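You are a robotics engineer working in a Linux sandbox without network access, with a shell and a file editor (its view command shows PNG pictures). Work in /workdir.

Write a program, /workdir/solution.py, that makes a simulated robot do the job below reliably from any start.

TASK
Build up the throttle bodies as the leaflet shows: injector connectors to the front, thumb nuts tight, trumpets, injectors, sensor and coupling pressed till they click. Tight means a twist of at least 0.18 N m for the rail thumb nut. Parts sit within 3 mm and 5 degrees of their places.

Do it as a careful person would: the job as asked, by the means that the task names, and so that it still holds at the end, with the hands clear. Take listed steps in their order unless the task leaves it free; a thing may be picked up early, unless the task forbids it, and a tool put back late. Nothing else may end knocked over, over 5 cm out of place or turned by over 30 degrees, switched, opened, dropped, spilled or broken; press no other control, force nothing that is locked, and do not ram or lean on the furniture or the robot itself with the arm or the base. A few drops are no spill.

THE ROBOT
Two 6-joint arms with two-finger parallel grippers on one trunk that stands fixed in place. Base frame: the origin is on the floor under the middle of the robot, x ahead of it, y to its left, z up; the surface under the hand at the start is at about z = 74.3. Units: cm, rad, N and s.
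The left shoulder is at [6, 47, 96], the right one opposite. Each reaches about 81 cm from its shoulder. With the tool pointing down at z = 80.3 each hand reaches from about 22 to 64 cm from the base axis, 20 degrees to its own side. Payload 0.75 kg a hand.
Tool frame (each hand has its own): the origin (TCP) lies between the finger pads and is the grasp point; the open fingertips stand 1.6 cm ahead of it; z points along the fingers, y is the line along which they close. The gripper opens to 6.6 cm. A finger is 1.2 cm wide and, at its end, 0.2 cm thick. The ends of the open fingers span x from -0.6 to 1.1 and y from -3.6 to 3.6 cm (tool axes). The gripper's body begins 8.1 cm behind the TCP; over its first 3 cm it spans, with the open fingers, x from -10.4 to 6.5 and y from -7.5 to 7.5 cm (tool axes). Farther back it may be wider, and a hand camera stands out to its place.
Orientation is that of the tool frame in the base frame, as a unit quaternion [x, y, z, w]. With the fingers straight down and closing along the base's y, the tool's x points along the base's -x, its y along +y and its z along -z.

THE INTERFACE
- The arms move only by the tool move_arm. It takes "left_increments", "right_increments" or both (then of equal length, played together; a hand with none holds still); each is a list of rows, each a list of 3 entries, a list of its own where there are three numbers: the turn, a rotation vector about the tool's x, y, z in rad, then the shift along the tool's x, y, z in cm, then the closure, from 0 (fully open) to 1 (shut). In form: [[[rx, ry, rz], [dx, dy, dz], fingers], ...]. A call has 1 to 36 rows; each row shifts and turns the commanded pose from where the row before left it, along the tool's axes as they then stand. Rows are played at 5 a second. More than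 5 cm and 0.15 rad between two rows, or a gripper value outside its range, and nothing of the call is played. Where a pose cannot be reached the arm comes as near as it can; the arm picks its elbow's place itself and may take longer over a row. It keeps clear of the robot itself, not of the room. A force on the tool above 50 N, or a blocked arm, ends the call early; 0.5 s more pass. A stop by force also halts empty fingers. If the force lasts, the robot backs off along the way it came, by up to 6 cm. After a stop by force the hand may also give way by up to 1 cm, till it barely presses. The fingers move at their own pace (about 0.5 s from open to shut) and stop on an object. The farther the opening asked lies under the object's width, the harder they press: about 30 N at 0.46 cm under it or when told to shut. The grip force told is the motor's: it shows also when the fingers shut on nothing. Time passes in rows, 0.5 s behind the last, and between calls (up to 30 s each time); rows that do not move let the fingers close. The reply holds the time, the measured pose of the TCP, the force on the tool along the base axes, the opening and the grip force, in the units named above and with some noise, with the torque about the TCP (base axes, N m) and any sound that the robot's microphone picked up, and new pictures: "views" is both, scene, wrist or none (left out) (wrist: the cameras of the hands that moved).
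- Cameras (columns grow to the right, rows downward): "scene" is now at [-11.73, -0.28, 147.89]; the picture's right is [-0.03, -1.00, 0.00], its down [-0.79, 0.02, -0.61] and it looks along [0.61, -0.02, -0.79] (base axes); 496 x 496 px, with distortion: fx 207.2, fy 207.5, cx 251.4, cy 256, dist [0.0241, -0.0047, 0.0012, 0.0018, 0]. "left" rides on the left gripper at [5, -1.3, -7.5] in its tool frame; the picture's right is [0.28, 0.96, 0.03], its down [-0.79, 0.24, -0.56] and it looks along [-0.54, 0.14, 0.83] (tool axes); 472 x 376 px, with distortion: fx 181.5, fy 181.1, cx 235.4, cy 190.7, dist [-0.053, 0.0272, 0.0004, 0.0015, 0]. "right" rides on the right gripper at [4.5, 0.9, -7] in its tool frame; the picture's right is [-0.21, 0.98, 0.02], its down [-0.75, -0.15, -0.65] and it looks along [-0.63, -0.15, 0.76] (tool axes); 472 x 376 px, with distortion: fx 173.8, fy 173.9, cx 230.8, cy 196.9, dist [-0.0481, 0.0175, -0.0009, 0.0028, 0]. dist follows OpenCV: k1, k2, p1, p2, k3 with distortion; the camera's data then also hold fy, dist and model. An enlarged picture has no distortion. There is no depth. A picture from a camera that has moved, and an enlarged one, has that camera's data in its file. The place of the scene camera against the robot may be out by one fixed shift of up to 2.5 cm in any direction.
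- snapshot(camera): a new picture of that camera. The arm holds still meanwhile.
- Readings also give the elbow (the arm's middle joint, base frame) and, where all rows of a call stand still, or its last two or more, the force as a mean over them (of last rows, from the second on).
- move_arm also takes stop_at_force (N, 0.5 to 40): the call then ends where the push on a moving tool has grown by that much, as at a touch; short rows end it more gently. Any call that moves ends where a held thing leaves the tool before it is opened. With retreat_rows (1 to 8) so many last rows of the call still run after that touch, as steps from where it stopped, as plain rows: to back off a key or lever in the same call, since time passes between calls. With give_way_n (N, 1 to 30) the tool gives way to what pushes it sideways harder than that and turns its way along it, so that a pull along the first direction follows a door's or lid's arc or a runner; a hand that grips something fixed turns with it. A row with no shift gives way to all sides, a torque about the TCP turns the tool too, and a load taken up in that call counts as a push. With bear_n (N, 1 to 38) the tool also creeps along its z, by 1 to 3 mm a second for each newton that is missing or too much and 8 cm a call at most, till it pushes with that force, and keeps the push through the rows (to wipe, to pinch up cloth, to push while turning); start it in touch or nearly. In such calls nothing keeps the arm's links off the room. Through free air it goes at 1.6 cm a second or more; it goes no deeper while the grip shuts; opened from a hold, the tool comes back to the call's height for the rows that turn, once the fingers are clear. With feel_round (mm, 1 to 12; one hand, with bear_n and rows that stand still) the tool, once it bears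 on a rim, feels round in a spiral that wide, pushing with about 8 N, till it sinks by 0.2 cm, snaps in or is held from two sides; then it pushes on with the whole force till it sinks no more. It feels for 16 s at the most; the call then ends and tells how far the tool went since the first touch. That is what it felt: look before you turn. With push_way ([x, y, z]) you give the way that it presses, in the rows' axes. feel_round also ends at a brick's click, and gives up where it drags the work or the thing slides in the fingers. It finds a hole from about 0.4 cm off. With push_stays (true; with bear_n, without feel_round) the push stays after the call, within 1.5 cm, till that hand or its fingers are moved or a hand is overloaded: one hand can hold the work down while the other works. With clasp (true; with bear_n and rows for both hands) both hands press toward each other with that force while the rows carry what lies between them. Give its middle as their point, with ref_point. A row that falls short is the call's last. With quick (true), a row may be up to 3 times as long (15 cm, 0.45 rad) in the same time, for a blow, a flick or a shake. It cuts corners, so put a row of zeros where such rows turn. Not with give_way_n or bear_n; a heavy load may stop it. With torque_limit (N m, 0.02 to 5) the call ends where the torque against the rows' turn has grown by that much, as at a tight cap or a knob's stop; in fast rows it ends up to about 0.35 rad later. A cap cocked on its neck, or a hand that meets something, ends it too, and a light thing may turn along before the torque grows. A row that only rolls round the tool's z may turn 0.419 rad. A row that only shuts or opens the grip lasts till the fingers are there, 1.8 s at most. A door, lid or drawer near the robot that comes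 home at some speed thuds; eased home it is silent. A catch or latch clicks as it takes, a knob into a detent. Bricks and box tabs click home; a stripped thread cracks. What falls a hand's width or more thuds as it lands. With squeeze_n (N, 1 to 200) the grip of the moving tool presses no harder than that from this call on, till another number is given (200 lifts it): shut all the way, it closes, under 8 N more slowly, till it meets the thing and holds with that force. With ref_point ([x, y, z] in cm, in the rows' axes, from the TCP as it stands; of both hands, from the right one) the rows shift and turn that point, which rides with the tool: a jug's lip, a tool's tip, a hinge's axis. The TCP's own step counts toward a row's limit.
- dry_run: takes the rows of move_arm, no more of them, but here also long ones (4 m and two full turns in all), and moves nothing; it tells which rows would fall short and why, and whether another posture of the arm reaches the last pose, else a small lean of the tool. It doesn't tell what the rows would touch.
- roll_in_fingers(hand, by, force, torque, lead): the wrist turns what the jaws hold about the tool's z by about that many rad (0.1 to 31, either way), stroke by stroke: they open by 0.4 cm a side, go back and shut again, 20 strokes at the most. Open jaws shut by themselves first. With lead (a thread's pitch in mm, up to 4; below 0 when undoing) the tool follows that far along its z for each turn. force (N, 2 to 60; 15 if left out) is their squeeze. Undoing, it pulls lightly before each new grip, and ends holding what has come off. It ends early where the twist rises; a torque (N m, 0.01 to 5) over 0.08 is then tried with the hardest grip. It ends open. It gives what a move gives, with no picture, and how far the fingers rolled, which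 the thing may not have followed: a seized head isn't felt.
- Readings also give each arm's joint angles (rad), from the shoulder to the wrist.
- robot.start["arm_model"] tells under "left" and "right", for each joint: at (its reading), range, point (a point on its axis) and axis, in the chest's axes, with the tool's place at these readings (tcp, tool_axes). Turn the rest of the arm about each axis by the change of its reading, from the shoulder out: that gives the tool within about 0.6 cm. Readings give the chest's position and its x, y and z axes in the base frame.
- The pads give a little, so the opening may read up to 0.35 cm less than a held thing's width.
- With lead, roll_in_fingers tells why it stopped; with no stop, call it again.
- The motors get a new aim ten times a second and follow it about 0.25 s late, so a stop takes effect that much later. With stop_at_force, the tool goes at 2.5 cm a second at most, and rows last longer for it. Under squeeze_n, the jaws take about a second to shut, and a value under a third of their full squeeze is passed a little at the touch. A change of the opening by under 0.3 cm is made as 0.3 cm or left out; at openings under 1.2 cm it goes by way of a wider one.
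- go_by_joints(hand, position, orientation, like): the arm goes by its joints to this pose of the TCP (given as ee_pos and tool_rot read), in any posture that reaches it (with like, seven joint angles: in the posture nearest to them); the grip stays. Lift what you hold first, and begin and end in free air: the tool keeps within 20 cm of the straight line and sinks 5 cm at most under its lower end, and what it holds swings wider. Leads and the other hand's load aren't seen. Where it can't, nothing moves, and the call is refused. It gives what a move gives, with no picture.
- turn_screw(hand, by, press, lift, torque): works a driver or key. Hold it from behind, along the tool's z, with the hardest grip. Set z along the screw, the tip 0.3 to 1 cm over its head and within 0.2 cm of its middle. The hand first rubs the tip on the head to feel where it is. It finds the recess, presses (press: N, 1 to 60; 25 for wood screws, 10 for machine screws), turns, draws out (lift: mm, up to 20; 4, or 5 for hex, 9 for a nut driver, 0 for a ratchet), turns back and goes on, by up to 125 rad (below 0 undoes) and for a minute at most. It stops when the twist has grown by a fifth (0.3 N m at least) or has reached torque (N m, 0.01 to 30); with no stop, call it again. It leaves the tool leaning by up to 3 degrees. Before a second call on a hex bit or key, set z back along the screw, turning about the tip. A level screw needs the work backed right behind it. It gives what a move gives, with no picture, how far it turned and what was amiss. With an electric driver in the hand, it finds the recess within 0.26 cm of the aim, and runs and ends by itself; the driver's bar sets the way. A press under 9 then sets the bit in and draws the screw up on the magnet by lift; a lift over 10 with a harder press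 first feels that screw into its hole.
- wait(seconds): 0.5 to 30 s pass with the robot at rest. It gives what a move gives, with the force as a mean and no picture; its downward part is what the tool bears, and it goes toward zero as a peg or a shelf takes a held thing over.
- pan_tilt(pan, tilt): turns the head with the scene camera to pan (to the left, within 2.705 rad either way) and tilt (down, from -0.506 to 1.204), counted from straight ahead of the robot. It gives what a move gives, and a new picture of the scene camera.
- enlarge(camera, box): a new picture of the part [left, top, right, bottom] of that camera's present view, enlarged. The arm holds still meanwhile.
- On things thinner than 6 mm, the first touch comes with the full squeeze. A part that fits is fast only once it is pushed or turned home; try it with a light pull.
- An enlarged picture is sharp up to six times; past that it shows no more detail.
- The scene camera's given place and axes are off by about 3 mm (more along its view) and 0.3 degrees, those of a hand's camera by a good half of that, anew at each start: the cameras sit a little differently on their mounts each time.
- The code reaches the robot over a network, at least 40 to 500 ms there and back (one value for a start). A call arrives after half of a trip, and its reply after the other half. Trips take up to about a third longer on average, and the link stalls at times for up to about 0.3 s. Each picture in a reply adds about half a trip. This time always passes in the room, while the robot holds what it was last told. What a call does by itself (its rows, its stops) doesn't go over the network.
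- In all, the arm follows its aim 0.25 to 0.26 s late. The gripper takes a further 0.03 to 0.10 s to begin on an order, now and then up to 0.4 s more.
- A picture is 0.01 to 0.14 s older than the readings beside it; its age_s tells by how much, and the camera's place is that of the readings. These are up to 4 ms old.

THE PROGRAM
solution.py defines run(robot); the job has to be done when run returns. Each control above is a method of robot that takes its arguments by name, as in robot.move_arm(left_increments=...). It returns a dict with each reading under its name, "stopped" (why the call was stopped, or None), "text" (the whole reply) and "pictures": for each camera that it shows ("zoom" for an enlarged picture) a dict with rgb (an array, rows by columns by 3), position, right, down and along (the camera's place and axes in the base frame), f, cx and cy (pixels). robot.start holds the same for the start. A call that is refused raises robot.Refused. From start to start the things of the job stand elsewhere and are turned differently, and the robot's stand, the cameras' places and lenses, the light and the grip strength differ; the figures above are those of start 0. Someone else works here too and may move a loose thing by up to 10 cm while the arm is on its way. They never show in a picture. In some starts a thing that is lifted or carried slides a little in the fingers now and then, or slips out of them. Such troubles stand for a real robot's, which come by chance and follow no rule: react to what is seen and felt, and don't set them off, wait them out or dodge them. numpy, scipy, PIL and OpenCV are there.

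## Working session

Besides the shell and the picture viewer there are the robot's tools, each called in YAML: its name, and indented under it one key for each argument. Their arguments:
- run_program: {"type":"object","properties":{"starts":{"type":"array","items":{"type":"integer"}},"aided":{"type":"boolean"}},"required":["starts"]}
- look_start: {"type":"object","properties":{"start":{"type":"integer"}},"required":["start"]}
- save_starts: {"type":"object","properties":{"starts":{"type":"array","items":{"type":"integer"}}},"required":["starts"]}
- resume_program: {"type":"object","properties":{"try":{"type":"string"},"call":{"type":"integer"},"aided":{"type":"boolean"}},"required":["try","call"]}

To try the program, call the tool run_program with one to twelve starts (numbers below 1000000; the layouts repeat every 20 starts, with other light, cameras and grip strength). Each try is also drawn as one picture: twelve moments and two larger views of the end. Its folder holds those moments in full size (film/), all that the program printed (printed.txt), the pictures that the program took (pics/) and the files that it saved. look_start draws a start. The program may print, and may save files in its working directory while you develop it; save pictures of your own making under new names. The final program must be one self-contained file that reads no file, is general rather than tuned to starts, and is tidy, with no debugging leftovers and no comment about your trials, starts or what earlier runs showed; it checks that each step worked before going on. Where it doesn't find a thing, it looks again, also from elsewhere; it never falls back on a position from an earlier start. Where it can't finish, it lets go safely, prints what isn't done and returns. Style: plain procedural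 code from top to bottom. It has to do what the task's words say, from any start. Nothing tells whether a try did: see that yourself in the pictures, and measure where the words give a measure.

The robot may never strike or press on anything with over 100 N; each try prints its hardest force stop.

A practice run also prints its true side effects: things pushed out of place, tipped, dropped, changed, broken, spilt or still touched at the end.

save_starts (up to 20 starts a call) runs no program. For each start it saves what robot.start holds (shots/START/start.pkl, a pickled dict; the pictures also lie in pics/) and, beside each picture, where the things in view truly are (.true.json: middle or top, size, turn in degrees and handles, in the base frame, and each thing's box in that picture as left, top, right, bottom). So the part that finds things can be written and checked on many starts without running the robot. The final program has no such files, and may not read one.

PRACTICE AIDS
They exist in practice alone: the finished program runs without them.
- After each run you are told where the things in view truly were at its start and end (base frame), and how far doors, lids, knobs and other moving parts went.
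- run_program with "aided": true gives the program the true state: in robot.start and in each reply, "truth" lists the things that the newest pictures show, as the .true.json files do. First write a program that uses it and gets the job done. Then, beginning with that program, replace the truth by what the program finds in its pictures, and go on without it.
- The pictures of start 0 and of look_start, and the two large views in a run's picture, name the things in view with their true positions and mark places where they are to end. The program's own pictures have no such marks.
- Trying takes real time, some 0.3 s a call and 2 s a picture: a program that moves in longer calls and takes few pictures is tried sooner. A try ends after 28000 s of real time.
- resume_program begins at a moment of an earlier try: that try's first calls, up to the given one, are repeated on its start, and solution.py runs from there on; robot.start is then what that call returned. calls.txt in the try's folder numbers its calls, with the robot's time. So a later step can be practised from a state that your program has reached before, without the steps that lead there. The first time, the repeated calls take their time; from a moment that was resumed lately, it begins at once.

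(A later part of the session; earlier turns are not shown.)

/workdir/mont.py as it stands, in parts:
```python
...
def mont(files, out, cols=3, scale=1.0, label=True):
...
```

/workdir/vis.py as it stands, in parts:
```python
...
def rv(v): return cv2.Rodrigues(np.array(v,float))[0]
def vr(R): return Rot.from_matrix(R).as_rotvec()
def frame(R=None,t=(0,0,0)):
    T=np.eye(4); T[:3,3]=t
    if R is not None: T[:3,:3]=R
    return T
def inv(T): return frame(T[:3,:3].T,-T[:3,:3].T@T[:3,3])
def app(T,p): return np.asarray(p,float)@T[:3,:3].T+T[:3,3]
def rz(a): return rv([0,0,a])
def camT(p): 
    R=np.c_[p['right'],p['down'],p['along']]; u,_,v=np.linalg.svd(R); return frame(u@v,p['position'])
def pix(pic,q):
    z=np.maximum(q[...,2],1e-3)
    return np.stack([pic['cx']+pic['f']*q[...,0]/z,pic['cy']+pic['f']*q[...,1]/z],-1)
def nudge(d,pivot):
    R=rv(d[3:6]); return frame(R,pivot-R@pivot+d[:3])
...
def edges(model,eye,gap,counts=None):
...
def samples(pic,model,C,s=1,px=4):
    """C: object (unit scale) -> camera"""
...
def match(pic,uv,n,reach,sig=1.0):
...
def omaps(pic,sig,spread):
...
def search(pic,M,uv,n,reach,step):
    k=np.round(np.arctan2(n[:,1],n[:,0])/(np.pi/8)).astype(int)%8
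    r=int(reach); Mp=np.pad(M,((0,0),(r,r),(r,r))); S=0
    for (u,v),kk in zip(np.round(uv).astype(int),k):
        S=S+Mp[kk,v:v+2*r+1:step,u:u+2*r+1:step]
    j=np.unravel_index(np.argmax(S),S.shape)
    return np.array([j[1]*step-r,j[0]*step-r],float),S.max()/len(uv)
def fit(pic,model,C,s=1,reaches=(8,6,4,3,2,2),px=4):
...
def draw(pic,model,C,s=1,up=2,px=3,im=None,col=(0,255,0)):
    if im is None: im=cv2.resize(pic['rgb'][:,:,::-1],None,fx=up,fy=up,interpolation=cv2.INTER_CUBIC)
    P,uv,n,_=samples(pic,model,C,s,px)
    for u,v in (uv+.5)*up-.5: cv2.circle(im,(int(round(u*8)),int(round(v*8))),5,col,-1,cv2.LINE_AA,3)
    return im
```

View /workdir/tmp/a.png

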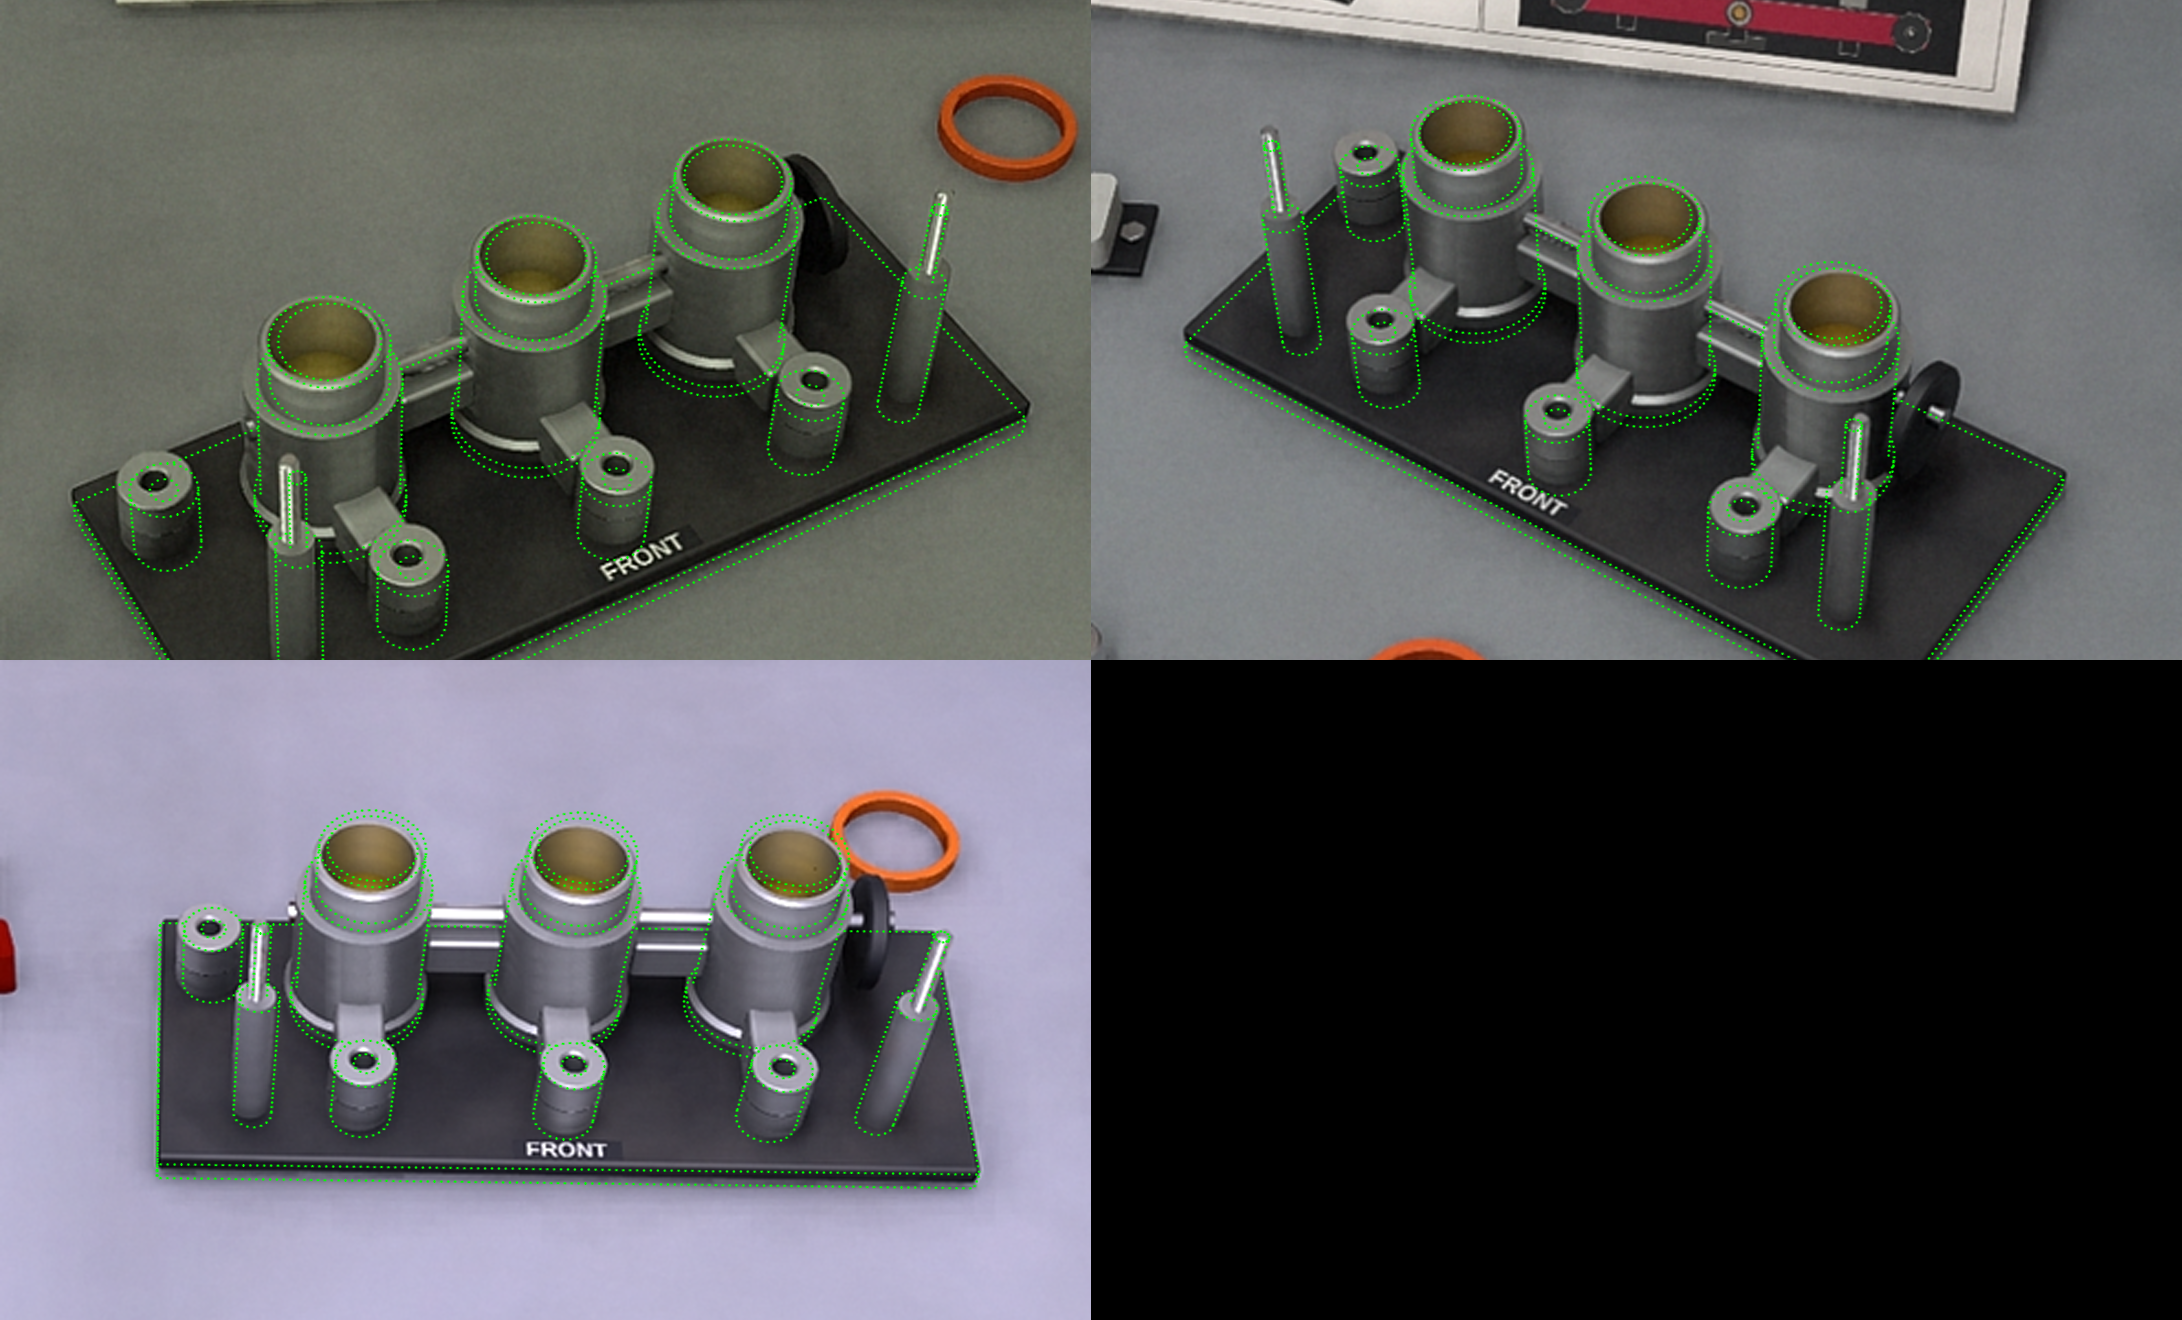

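```bash
cd /workdir; cat > models.py <<'EOF'
BP=dict(L=15,W=6,ph=1.1,pz=0.3,pitch=7.5,by=2.0,br=2.4,bz=6.9,nr=1.85,nz=8.6,nz2=8.7,ir=1.6,fr=2.6,fz=1.7,sy=-3.5,sr=1.1,sz=3.8,hr=0.45,px=11.5,pr=0.7,ptz=7.2,tr=0.25,tz=10.4,ex=-13,ey=3,ez=3.8,er=1.1,
  gw=0.8,gy=-2.5,gz=3.4,ww=0.8,wz0=2.6,wz1=4.2,az=5.0)
def bank(p=BP):
    g=type('o',(),p); L=[]; B=[((-g.L,-g.W,g.pz),(g.L,g.W,g.ph),1)]
    for i in (-1,0,1):
        L.append((i*g.pitch,g.by,[(g.fr,g.ph,0),(g.fr,g.fz),(g.br,g.fz,0),(g.br,g.bz),(g.nr,g.bz),(g.nr,g.nz),(g.ir,g.nz2),(g.ir,4,0),(0,4)]))
        L.append((i*g.pitch,g.sy,[(g.sr,g.ph),(g.sr,g.sz),(g.hr,g.sz),(0,g.sz)]))
        B.append(((i*g.pitch-g.gw,g.gy,g.ph),(i*g.pitch+g.gw,0,g.gz),1))
    for i in (-1,1):
        L.append((i*g.px,g.sy,[(g.pr,g.ph),(g.pr,g.ptz),(g.tr,g.ptz,0),(g.tr,g.tz),(0,g.tz)]))
        B.append(((i*3.75-1.7,g.by-g.ww,g.wz0),(i*3.75+1.7,g.by+g.ww,g.wz1)))
        B.append(((i*3.75-1.7,g.by-.3,g.az-.3),(i*3.75+1.7,g.by+.3,g.az+.3),0))
    B.append(((10.7,g.by-2,g.az-2),(11.5,g.by+2,g.az+2),0))
    L.append((g.ex,g.ey,[(g.er,g.ph),(g.er,g.ez),(g.hr,g.ez),(0,g.ez)]))
    return dict(lathes=L,boxes=B)
EOF
cat > ba.py <<'EOF'
from vis import *
def bundle(views,build,p,free,reach,px=4,prior=None):
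    """views: list of dict(pic,C,s); one Gauss-Newton step on p with poses marginalised"""
    A=np.eye(len(free))*20; b=np.zeros(len(free)); m=build(p)
    ms=[build({**p,k:p[k]+1e-4}) for k in free]
    for v in views:
        pic,C,s=v['pic'],v['C'],v['s']
        P,uv,n,(eye,gap,cnt,ok)=samples(pic,m,C,s,px)
        off,w=match(pic,uv,n,reach); q=app(C,P*s); pv=q.mean(0)
        J=np.stack([((pix(pic,app(nudge(e*1e-4,pv),q))-uv)*n).sum(1)/1e-4 for e in np.eye(6)],1)
        G=np.stack([((pix(pic,app(C,edges(mm,eye,gap,cnt)[0][ok]*s))-uv)*n).sum(1)/1e-4 for mm in ms],1)
        w=w/(1+(off/(0.35*reach))**2)**2
        Jw=J*w[:,None]; Gw=G*w[:,None]; K=np.linalg.inv(J.T@Jw+np.diag(prior if prior is not None else [1,1,1,400,400,400.]))
        A+=G.T@Gw-(Gw.T@J)@K@(J.T@Gw); b+=Gw.T@off-(Gw.T@J)@K@(Jw.T@off)
        pic.pop(('g',1.0),None)
    d=np.linalg.solve(A,b)
    return {**p,**{k:p[k]+x*1.3 for k,x in zip(free,d)}}
EOF
cat > t5.py <<'EOF'
from ba import *; from models import *; import pickle; from mont import mont
V=[]
p=dict(BP)
for st in (18,0,6):
    log=pickle.load(open(f'runs/006_start{st}/log.pkl','rb'))
    b=[t for t in log[0]['r']['truth'] if t['name']=='throttle body bank'][0]
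    B=frame(rz(np.radians(b['yaw'])),[*b['centre'][:2],b['foot_top_z'][0]]); s=b['size'][0]/30
    for l in log:
        if l.get('tag')=='bank': V.append(dict(pic=l['pic'],C0=inv(camT(l['pic']))@B,s=s,st=st,c=l['c'],r=l['r'],B=B,cmd=l['cmd']))
def init(v,m):
    pic=v['pic']; M=omaps(pic,1.5,2); best=None
    for a in (-6,-3,0,3,6):
        C=frame(rv(v['C0'][:3,3]/np.linalg.norm(v['C0'][:3,3])*np.radians(a)))@v['C0']
        P,uv,n,_=samples(pic,m,C,v['s'],8); sh,sc=search(pic,M,uv,n,60,2)
        if best is None or sc>best[0]:
            C[:2,3]+=sh*app(C,P).mean(0)[2]/pic['f']; best=(sc,C)
    v['C'],v['q'],_=fit(pic,m,best[1],v['s'],(10,10,8,8,6,6,4,3,2)); pic.pop(('g',1.5)); pic.pop(('g',1.0))
free=[k for k in p if k not in ('L','pz','az')]
for rnd in range(2):
    for v in V: init(v,bank(p))
    qs=np.array([v['q'] for v in V]); print(np.round(np.percentile(qs,[0,5,25,50,75,100]),2))
    good=[v for v in V if v['q']>np.median(qs)]
    for reach in (5,4,3,2.5):
        p=bundle(good,bank,p,free,reach)
        for v in good: v['C'],v['q'],_=fit(v['pic'],bank(p),v['C'],v['s'],(reach,2)); v['pic'].pop(('g',1.0))
    print({k:round(float(x),2) for k,x in p.items()})
for v in V: init(v,bank(p))
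qs=np.array([v['q'] for v in V]); print(np.round(np.percentile(qs,[0,5,25,50,75,100]),2))
pickle.dump((V,p),open('tmp/V.pkl','wb'))
mont([draw(v['pic'],bank(p),v['C'],v['s'],2) for v in (V[1],V[40],V[70],V[100])],'tmp/a.png',2)
EOF
time python3 t5.py
```

```text
Traceback (most recent call last):
  File "/workdir/t5.py", line 20, in <module>
    for v in V: init(v,bank(p))
                ~~~~^^^^^^^^^^^
  File "/workdir/t5.py", line 14, in init
    P,uv,n,_=samples(pic,m,C,v['s'],8); sh,sc=search(pic,M,uv,n,60,2)
                                              ~~~~~~^^^^^^^^^^^^^^^^^
  File "/workdir/vis.py", line 117, in search
    j=np.unravel_index(np.argmax(S),S.shape)
                                    ^^^^^^^
AttributeError: 'int' object has no attribute 'shape'

real	0m24.478s
user	0m24.080s
sys	0m0.553s
```

View /workdir/tmp/a.png

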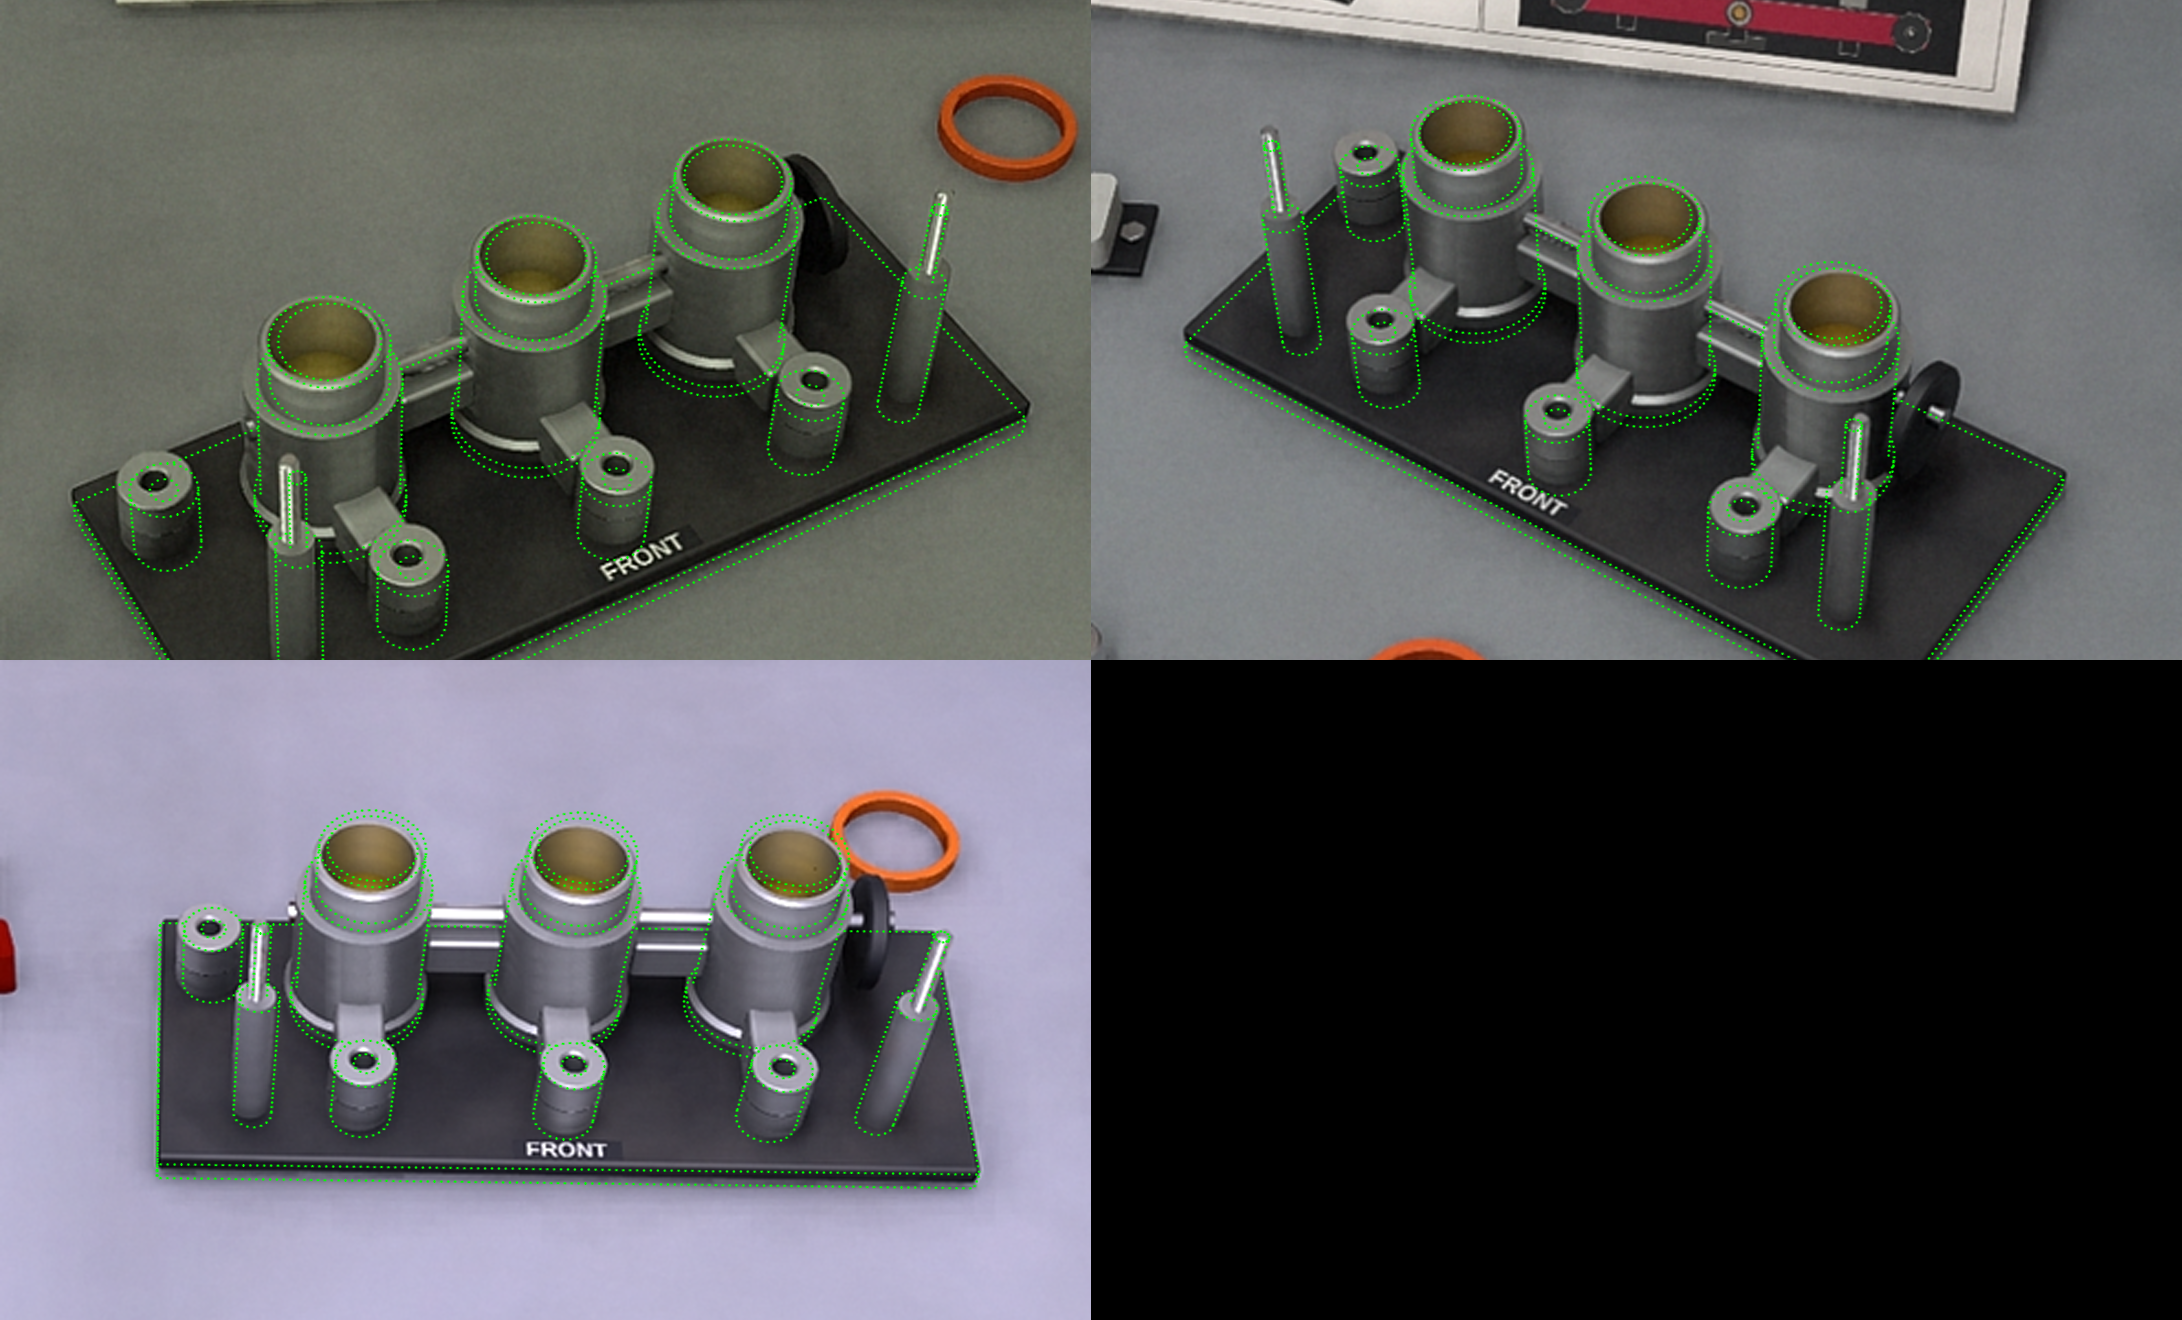

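```bash
cd /workdir; sed -i 's/^def init(v,m):/V=[v for v in V if len(samples(v["pic"],bank(p),v["C0"],v["s"],8)[0])>200]\ndef init(v,m):/' t5.py; export OMP_NUM_THREADS=1; time python3 t5.py
```

```text
[0.04 0.12 0.29 0.41 0.47 0.61]
{'L': 15.0, 'W': 5.97, 'ph': 1.2, 'pz': 0.3, 'pitch': 7.5, 'by': 2.09, 'br': 2.48, 'bz': 6.88, 'nr': 1.91, 'nz': 8.49, 'nz2': 8.69, 'ir': 1.62, 'fr': 2.58, 'fz': 1.74, 'sy': -3.45, 'sr': 1.19, 'sz': 3.96, 'hr': 0.39, 'px': 11.48, 'pr': 0.69, 'ptz': 7.27, 'tr': 0.2, 'tz': 10.52, 'ex': -13.0, 'ey': 2.99, 'ez': 3.88, 'er': 1.15, 'gw': 0.86, 'gy': -2.38, 'gz': 3.48, 'ww': 0.8, 'wz0': 2.65, 'wz1': 3.86, 'az': 5.0}
[0.04 0.13 0.33 0.5  0.6  0.73]
{'L': 15.0, 'W': 5.94, 'ph': 1.36, 'pz': 0.3, 'pitch': 7.52, 'by': 2.17, 'br': 2.5, 'bz': 6.8, 'nr': 1.96, 'nz': 8.41, 'nz2': 8.57, 'ir': 1.63, 'fr': 2.55, 'fz': 1.85, 'sy': -3.39, 'sr': 1.21, 'sz': 4.14, 'hr': 0.37, 'px': 11.49, 'pr': 0.69, 'ptz': 7.37, 'tr': 0.18, 'tz': 10.62, 'ex': -13.04, 'ey': 2.96, 'ez': 4.14, 'er': 1.2, 'gw': 0.91, 'gy': -2.19, 'gz': 3.51, 'ww': 0.87, 'wz0': 2.76, 'wz1': 3.72, 'az': 5.0}
[0.05 0.14 0.39 0.6  0.72 0.81]
real	2m28.189s
user	2m25.477s
sys	0m0.867s
```

```bash
cd /workdir; cat > t6.py <<'EOF'
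from ba import *; from models import *; import pickle; from mont import mont
V,p=pickle.load(open('tmp/V.pkl','rb'))
exec(open('t5.py').read().split('def init')[1].split('free=')[0].join(['def init','']))
p.update(tr=0.25,fr=2.7,gy=-2.4,W=6)
free=[k for k in p if k not in ('pitch','ph','az','tr')]
good=[v for v in V if v['q']>0.66]
for reach in (4,3,3,2.5,2,2,2,2):
    p=bundle(good,bank,p,free,reach)
    for v in good: v['C'],v['q'],_=fit(v['pic'],bank(p),v['C'],v['s'],(reach,2)); v['pic'].pop(('g',1.0))
print({k:round(float(x),2) for k,x in p.items()})
for v in V: init(v,bank(p))
qs=np.array([v['q'] for v in V]); print(np.round(np.percentile(qs,[0,5,25,50,75,100]),2))
pickle.dump((V,p),open('tmp/V.pkl','wb'))
o=np.argsort(qs)
mont([draw(v['pic'],bank(p),v['C'],v['s'],2) for v in (V[o[-1]],V[o[-40]],V[o[60]],V[o[25]])],'tmp/a.png',2)
EOF
export OMP_NUM_THREADS=1; time python3 t6.py
```

```text
{'L': 15.0, 'W': 5.91, 'ph': 1.36, 'pz': 0.3, 'pitch': 7.52, 'by': 2.17, 'br': 2.5, 'bz': 6.73, 'nr': 1.98, 'nz': 8.36, 'nz2': 8.5, 'ir': 1.62, 'fr': 2.69, 'fz': 1.66, 'sy': -3.37, 'sr': 1.22, 'sz': 4.09, 'hr': 0.36, 'px': 11.47, 'pr': 0.7, 'ptz': 7.31, 'tr': 0.25, 'tz': 10.69, 'ex': -13.04, 'ey': 2.95, 'ez': 4.11, 'er': 1.21, 'gw': 0.94, 'gy': -2.48, 'gz': 3.48, 'ww': 0.86, 'wz0': 2.79, 'wz1': 3.62, 'az': 5.0}
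[0.04 0.12 0.37 0.61 0.72 0.82]
real	1m20.661s
user	1m16.678s
sys	0m2.177s
```

View /workdir/tmp/a.png

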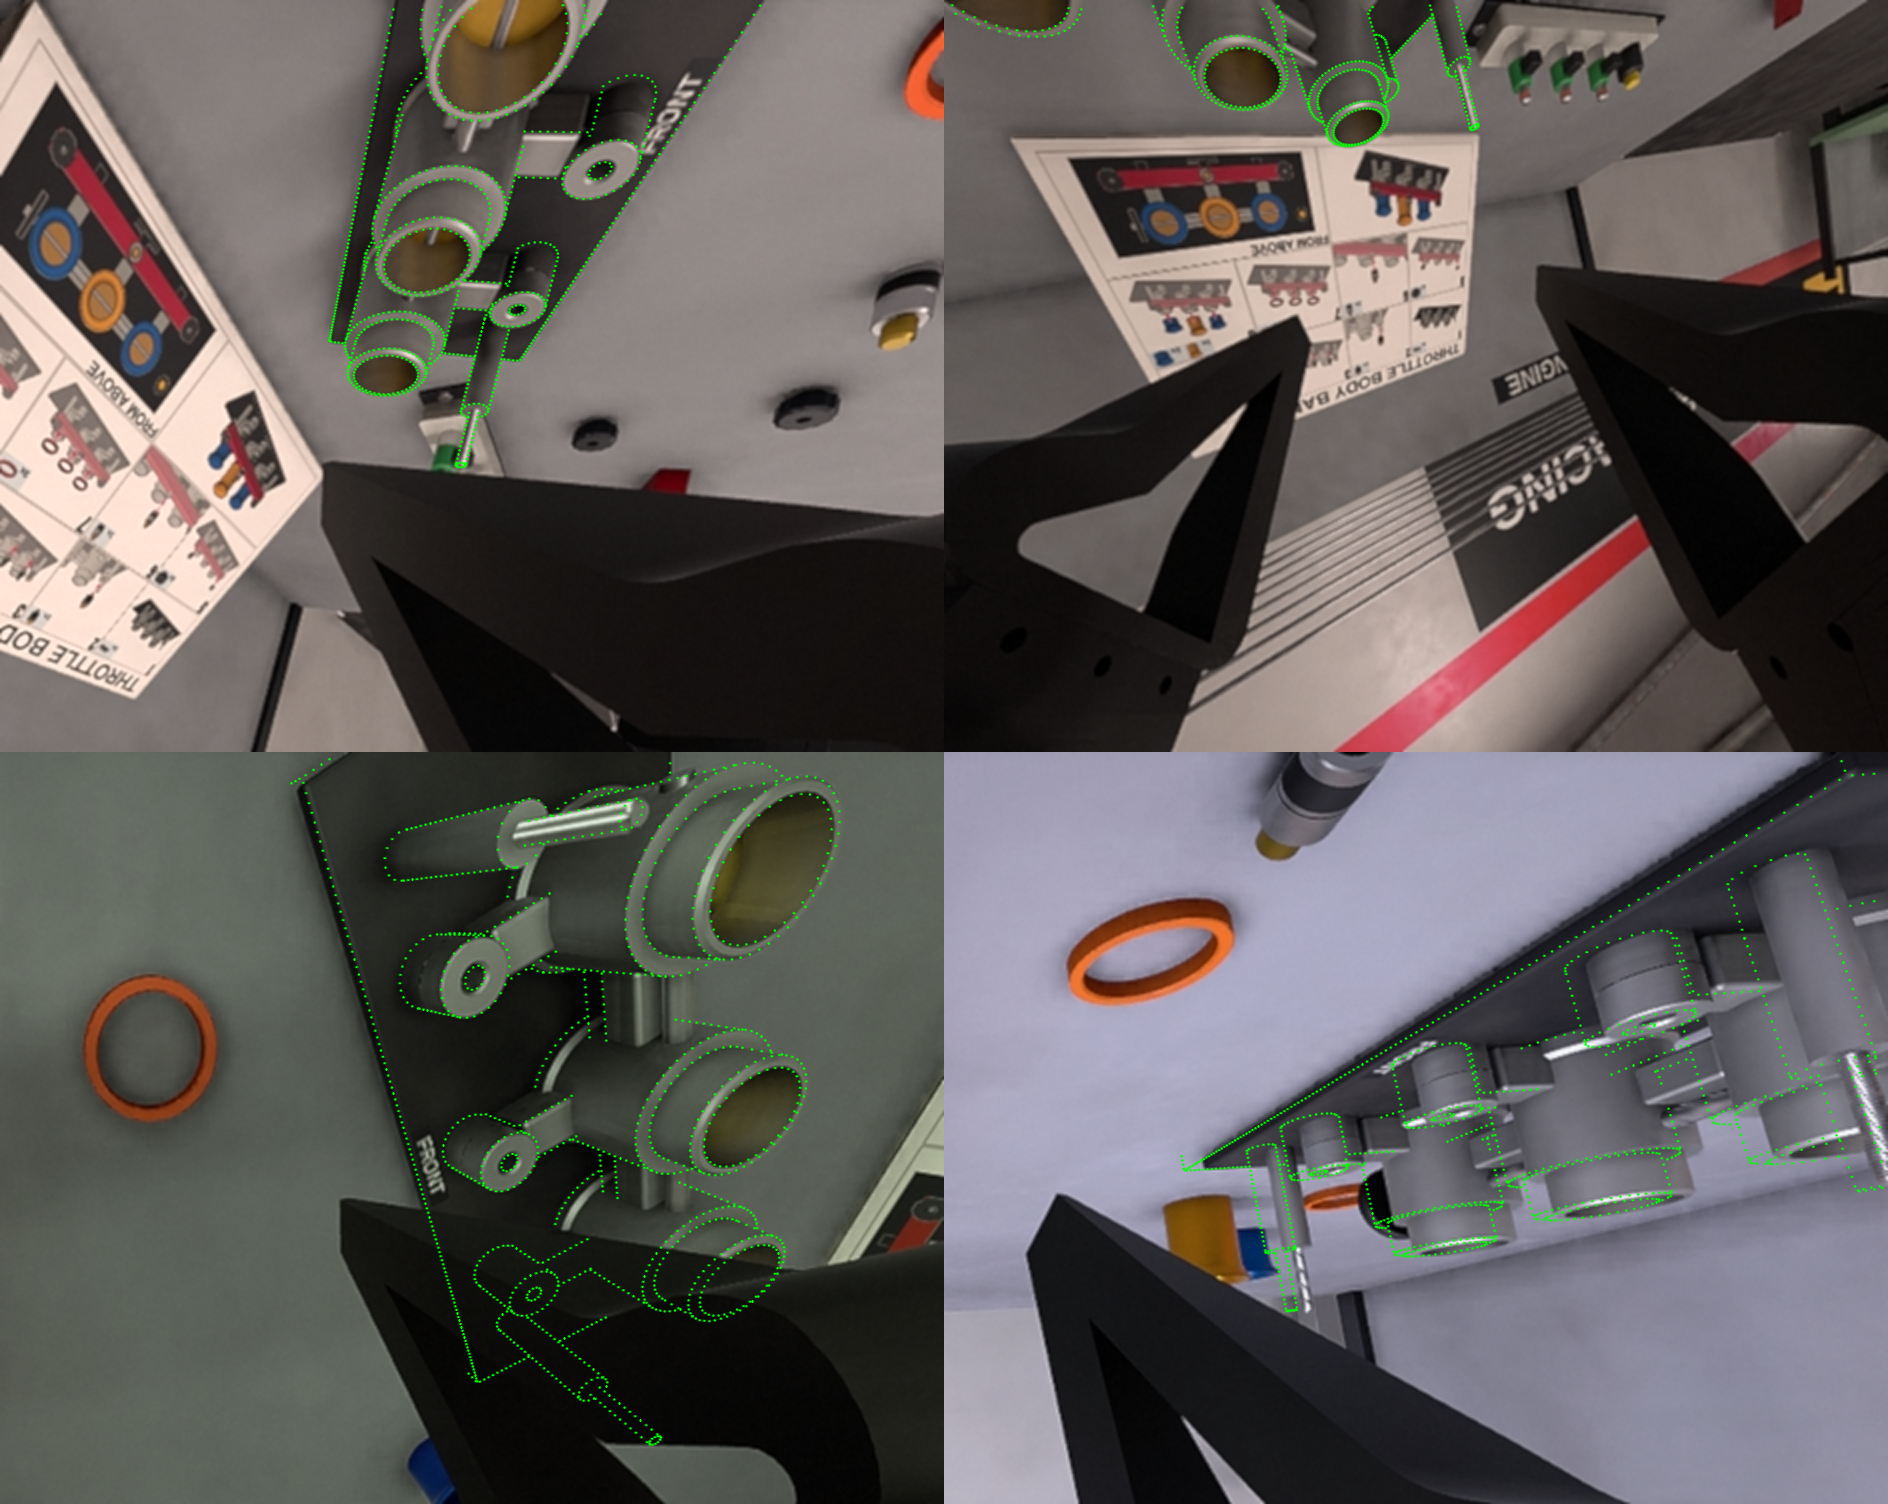

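```bash
cd /workdir; cat > t7.py <<'EOF'
from ba import *; from models import *; import pickle
V,p=pickle.load(open('tmp/V.pkl','rb'))
np.set_printoptions(suppress=True,precision=2,linewidth=200)
out=[]
for v in V:
    if v['c']=='scene':
        continue
    h=v['c']; r=v['r']
    if v['q']<0.6: continue
    T=frame(Rot.from_quat(r[h+'_tool_rot']).as_matrix(),r[h+'_ee_pos'])
    M=inv(T)@camT(v['pic'])
    Tt=v['B']@frame(None,[0,0,-.3*v['s']])@inv(v['C'])@inv(M)
    E=inv(T)@Tt
    out.append(dict(st=v['st'],h=h,q=np.array(r[h+'_joint angles']),T=T,Tt=Tt,F=r[h+'_contact_force']))
    if v['st']!=6: print(v['st'],h[0],np.array(r[h+'_joint angles'])[[0,1,3,4,5,6]],'w',Tt[:3,3]-T[:3,3],'tool',E[:3,3],np.degrees(vr(E[:3,:3])))
pickle.dump(out,open('tmp/E.pkl','wb'))
EOF
python3 t7.py | awk '{k=$1$2; if(n[k]++<11) print}'
```

```text
18 l [ 0.42  0.09  1.57  0.57  1.31 -2.13] w [0.38 0.15 0.7 ] tool [ 0.09  0.42 -0.69] [-0.13 -4.2  -2.35]
18 l [ 0.89 -0.34  1.91  0.1   0.95 -0.86] w [ 0.54  0.61 -0.44] tool [0.84 0.31 0.21] [ 3.22 -0.25 -3.56]
18 l [ 0.3   0.06  1.63  0.77  1.35 -1.57] w [0.47 0.17 0.88] tool [-0.42  0.48 -0.78] [ 1.83 -3.79 -2.1 ]
18 l [ 0.93 -0.22  1.71 -0.04  1.25 -0.04] w [ 0.39  0.62 -0.46] tool [0.46 0.65 0.35] [ 2.78  2.38 -2.82]
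18 l [ 0.48  0.15  1.64  0.62  1.08 -2.05] w [0.47 0.24 0.68] tool [ 0.18  0.5  -0.67] [ 0.3  -3.84 -3.04]
18 l [ 0.62 -0.61  2.29  0.45  0.91 -0.68] w [ 0.51 -0.05  0.09] tool [-0.27  0.44  0.08] [ 3.18 -0.02 -3.7 ]
18 l [ 0.88  0.    1.84  0.22  0.86 -0.69] w [ 0.7   0.68 -0.03] tool [ 0.56  0.78 -0.17] [ 3.17  0.19 -3.85]
18 l [ 0.21 -0.22  2.37  1.16  0.9  -2.31] w [ 1.   -0.22  1.24] tool [-0.73  1.38 -0.39] [-0.84 -3.97 -3.31]
18 l [ 0.62 -0.02  1.52  0.26  1.35 -1.42] w [0.21 0.34 0.14] tool [ 0.34  0.09 -0.24] [ 2.63 -2.97 -2.44]
18 l [ 1.23 -0.36  1.93 -0.33  1.09  0.32] w [ 0.9   0.96 -1.02] tool [0.86 1.1  0.91] [ 1.02  3.36 -3.12]
18 l [ 0.93 -0.06  1.8   0.06  0.99 -0.95] w [ 0.59  0.71 -0.17] tool [0.88 0.34 0.03] [ 3.46 -0.73 -3.56]
18 r [ 0.9  -0.14  2.11 -0.15  0.75  1.32] w [-0.78 -0.53  0.23] tool [ 0.46 -0.59 -0.62] [-2.76  3.01  5.79]
18 r [ 0.17  0.29  2.   -2.34 -0.77  1.26] w [ 0.38 -0.92  1.46] tool [-0.03 -0.59 -1.67] [ 1.21 -5.47  5.47]
0 l [ 0.56  0.45  1.36  0.28  1.43 -2.57] w [-0.1   0.05 -0.3 ] tool [-0.02 -0.1   0.3 ] [ 4.57  1.2  -0.31]
0 l [ 0.67 -0.2   2.13  0.33  0.94 -1.92] w [-0.   -0.44 -0.77] tool [-0.11  0.06  0.88] [2.37 3.01 1.54]
0 l [ 0.48  0.49  1.27  0.44  1.57 -1.94] w [-0.31 -0.19 -0.88] tool [ 0.08 -0.06  0.94] [ 2.58  3.61 -0.85]
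0 l [ 0.61  0.5   1.45  0.36  1.23 -2.48] w [-0.26  0.07 -0.49] tool [-0.12 -0.23  0.5 ] [4.16 1.66 0.39]
0 l [ 0.83  0.17  1.63  0.08  1.24 -1.7 ] w [ 0.23 -0.38 -0.66] tool [0.01 0.37 0.71] [1.82 4.17 0.52]
0 l [ 0.71  0.19  1.61  0.09  1.28 -2.  ] w [ 0.1  -0.3  -0.57] tool [-0.01  0.26  0.59] [2.94 3.52 0.4 ]
0 l [ 0.84  0.06  2.09  0.05  0.8  -1.72] w [ 0.56 -0.14 -0.55] tool [0.39 0.32 0.62] [1.64 2.34 2.52]
0 l [ 0.93  0.09  2.04 -0.08  0.82 -1.7 ] w [ 0.36 -0.17 -0.53] tool [0.19 0.21 0.6 ] [1.3  2.93 2.28]
0 l [ 0.33  0.1   1.83  0.44  1.23 -2.12] w [-0.43 -0.36 -0.83] tool [-0.21 -0.24  0.94] [2.85 3.   0.54]
0 l [ 0.88 -0.14  2.02 -0.04  0.95 -1.37] w [ 0.39 -0.73 -0.41] tool [-0.29  0.6   0.64] [0.81 3.86 1.68]
0 l [ 1.38  0.31  1.69 -0.2   0.95  1.6 ] w [ 0.98 -0.25 -0.73] tool [-0.8  -0.2   0.95] [-1.22 -3.62  2.1 ]
0 r [ 0.69  0.42  1.61 -0.95  0.23  0.56] w [ 0.6  -0.54 -0.  ] tool [ 0.22 -0.73  0.24] [0.46 0.67 2.49]
0 r [ 0.56  0.09  1.98  0.22  0.12 -0.57] w [ 0.39  0.03 -0.19] tool [ 0.03 -0.2   0.39] [-1.42  0.45  2.33]
0 r [ 0.57  0.09  1.99  0.1   0.11 -0.42] w [ 0.36  0.02 -0.2 ] tool [ 0.05 -0.18  0.37] [-1.24  0.67  2.52]
0 r [ 0.35  0.68  0.29  0.27  1.57 -1.14] w [-0.36 -0.06 -0.61] tool [0.28 0.58 0.31] [-1.68 -0.75  1.22]
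0 r [ 0.36  0.13  1.76  1.04  0.43 -2.14] w [ 0.17  0.41 -0.08] tool [-0.22 -0.    0.4 ] [-0.93 -1.93  2.16]
0 r [ 0.49  0.16  1.52  0.03  0.64 -0.8 ] w [ 0.17 -0.04 -0.53] tool [0.31 0.13 0.45] [-1.53 -0.18  2.31]
0 r [ 0.51  0.43  1.34  0.15  0.53 -1.27] w [ 0.05  0.04 -0.49] tool [0.15 0.29 0.37] [-1.37 -0.88  2.48]
0 r [ 0.65  0.07  1.81 -0.32  0.43 -0.21] w [ 0.47 -0.33 -0.32] tool [ 0.36 -0.37  0.41] [-0.97  0.62  2.43]
0 r [ 0.43  0.74  0.23  0.19  1.58 -1.53] w [-0.34 -0.13 -0.52] tool [0.04 0.59 0.23] [-1.24 -1.31  1.27]
0 r [ 0.52  0.32  1.51  0.01  0.56 -0.64] w [ 0.2   0.   -0.37] tool [ 0.16 -0.    0.39] [-1.46  0.07  2.29]
0 r [ 0.12  0.62  1.1   1.06  1.1  -1.96] w [0.08 0.26 0.29] tool [-0.35 -0.17  0.09] [-1.29 -1.7   1.57]
```

```bash
cd /workdir; cat > kin.py <<'EOF'
from vis import *
SH={'left':np.array([6,47,96.]),'right':np.array([6,-47,96.])}
R0=np.array([[0,0,1],[0,1,0],[-1,0,0.]])
def canon(h,q):
    q=np.array(q)[[0,1,3,4,5,6]]
    return q*[-1,1,1,-1,1,-1] if h=='left' else q
def chain(h,q):
    R=np.eye(3); p=SH[h].copy(); ax=[]; pts=[]
    for a,ang,link in zip((2,1,1,0,1,0),q-[0,0,np.pi/2,0,0,0],([0,0,0],[6,0,30],[20,0,0],[10,0,0],[10.5,0,0],[9.5,0,0])):
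        ax.append(R[:,a]); pts.append(p); R=R@rv(np.eye(3)[a]*ang); p=p+R@link
    return frame(R@R0,p),np.array(ax),np.array(pts)
def fk(h,q): return chain(h,q)[0]
def grav(h,q):
    T,ax,pts=chain(h,q)
    ms=[(1,(pts[1]+pts[2]*2)/3,0.8),(2,(pts[2]+pts[3])/2,0.32),(3,(pts[3]+pts[4])/2,0.41),(4,(pts[4]+pts[5])/2,0.12),(5,app(T,[-1.5,0,-10]),0.6)]
    return np.array([sum(ax[j]@np.cross(c-pts[j],[0,0,-9.81*m]) for k,c,m in ms if k>=j)/100 for j in range(6)])
EOF
cat > t8.py <<'EOF'
from kin import *; import pickle
from scipy.optimize import least_squares
np.set_printoptions(suppress=True,precision=2,linewidth=200)
D=pickle.load(open('tmp/E.pkl','rb'))
e=np.array([np.r_[(fk(d['h'],canon(d['h'],d['q']))-d['T'])[:3,3]] for d in D]); print('fk err',e.mean(0),e.std(0))
for st in (18,0,6):
  for h in SH:
    S=[d for d in D if d['st']==st and d['h']==h]
    if len(S)<8: continue
    for d in S: d['c']=canon(h,d['q']); d['g']=grav(h,d['c'])
    for name,mask in (('off',[1]*6+[0]*6+[1]*3+[0]*6),('off+g',[1]*6+[0,1,1,1,1,1]+[1]*3+[0]*6),('off+base',[1]*6+[0]*6+[1]*3+[1]*5+[0]),('all',[1]*6+[0,1,1,1,1,1]+[1]*3+[1]*5+[0])):
        def res(x,raw=False):
            x=x*mask; o=[]
            for d in S:
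                T=nudge(np.r_[x[15:18],np.radians(x[18:21])],SH[h])@fk(h,d['c']+np.radians(x[:6]+x[6:12]*d['g']))@inv(fk(h,d['c']))@d['T']@frame(None,x[12:15])
                o.append(np.r_[d['Tt'][:3,3]-T[:3,3],np.degrees(vr(d['Tt'][:3,:3]@T[:3,:3].T))])
            return np.array(o) if raw else np.r_[(np.array(o)/[.05,.05,.05,.2,.2,.2]).ravel(),x/5]
        x=least_squares(res,np.zeros(21),loss='soft_l1').x
        print(st,h[0],len(S),name,1.48*np.median(abs(res(x,True)),0),x[np.array(mask)>0])
EOF
python3 t8.py
```

```text
fk err [ 0.04 -0.02 -0.03] [0.03 0.04 0.04]
18 l 27 off [0.13 0.1  0.09 0.33 0.58 0.34] [ 2.43  0.36 -0.77 -3.79  3.08  0.58 -0.06  0.38  0.38]
18 l 27 off+g [0.06 0.1  0.07 0.38 0.24 0.24] [ 2.4   1.25 -0.07 -3.7   3.55  0.56 -0.12 -0.23 -1.22 -1.95  0.72  0.02  0.38  0.19]
18 l 27 off+base [0.1  0.05 0.06 0.11 0.09 0.08] [ 1.28  0.1   0.45 -3.54  2.85 -0.57 -0.16 -0.05  0.08  1.43  0.08 -0.19 -0.62 -0.64]
18 l 27 all [0.07 0.04 0.05 0.12 0.08 0.12] [ 1.35 -0.18 -0.13 -3.6   3.03 -0.5   0.02  0.16 -0.3  -0.94  0.93 -0.12 -0.04 -0.01  1.41  0.04 -0.19 -0.35 -0.47]
0 l 11 off [0.18 0.13 0.13 0.38 0.24 0.32] [-1.25  1.18 -1.53  4.37  1.4  -2.07 -0.55  0.2   0.5 ]
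0 l 11 off+g [0.12 0.19 0.08 0.34 0.12 0.18] [-1.32  2.1  -2.21  4.6   1.27 -2.13 -0.14  0.22 -1.23  0.49 -2.87 -0.51  0.17  0.34]
0 l 11 off+base [0.05 0.12 0.05 0.21 0.14 0.22] [-0.73  0.77  0.49  3.48  0.42 -1.19 -0.22  0.04  0.54  0.23 -0.71  0.52  0.39 -0.98]
0 l 11 all [0.04 0.12 0.07 0.19 0.16 0.15] [-0.63  1.31  0.56  3.23  0.2  -0.98 -0.1   0.03 -0.07 -2.13 -0.34 -0.26  0.05  0.31  0.23 -0.75  0.48  0.62 -1.08]
0 r 23 off [0.11 0.09 0.22 0.74 0.15 0.69] [-0.28  0.59 -1.12  1.24  1.86  1.11  0.1  -0.02  0.14]
0 r 23 off+g [0.08 0.08 0.25 0.52 0.12 0.57] [-0.32  1.    0.17  1.48  2.12  1.04 -0.05 -0.37  0.3  -0.92  1.17  0.12 -0.    0.1 ]
0 r 23 off+base [0.08 0.12 0.14 0.22 0.08 0.11] [ 0.42 -0.62 -0.64  0.89  1.71  1.52 -0.25  0.08  0.13  0.63 -0.72 -0.45  0.05  0.72]
0 r 23 all [0.09 0.11 0.13 0.17 0.09 0.06] [ 0.41 -0.89 -0.69  0.81  1.77  1.41 -0.01 -0.03 -0.52 -0.01 -2.72 -0.23  0.07  0.03  0.61 -0.69 -0.49 -0.21  1.16]
6 l 12 off [0.15 0.07 0.16 0.33 0.13 0.29] [-0.99  1.15 -0.39  3.34  0.63 -1.74 -0.06  0.05 -0.62]
6 l 12 off+g [0.14 0.06 0.09 0.19 0.12 0.36] [-0.93  1.51 -1.72  3.6   0.42 -1.64 -0.05  0.39 -0.94  2.3  -1.21 -0.11  0.03 -0.64]
6 l 12 off+base [0.08 0.06 0.11 0.26 0.13 0.3 ] [-0.55  1.41  0.9   3.33 -0.22 -0.96  0.31 -0.34  0.24 -0.02 -0.65  1.47 -0.53 -0.04]
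6 l 12 all [0.09 0.1  0.06 0.2  0.14 0.4 ] [-0.71  2.35  1.33  2.8  -0.63 -1.16  0.05  0.07  2.81  3.05 -0.82  0.16 -0.35  0.56  0.34 -0.66  1.57 -2.18 -0.98]
```

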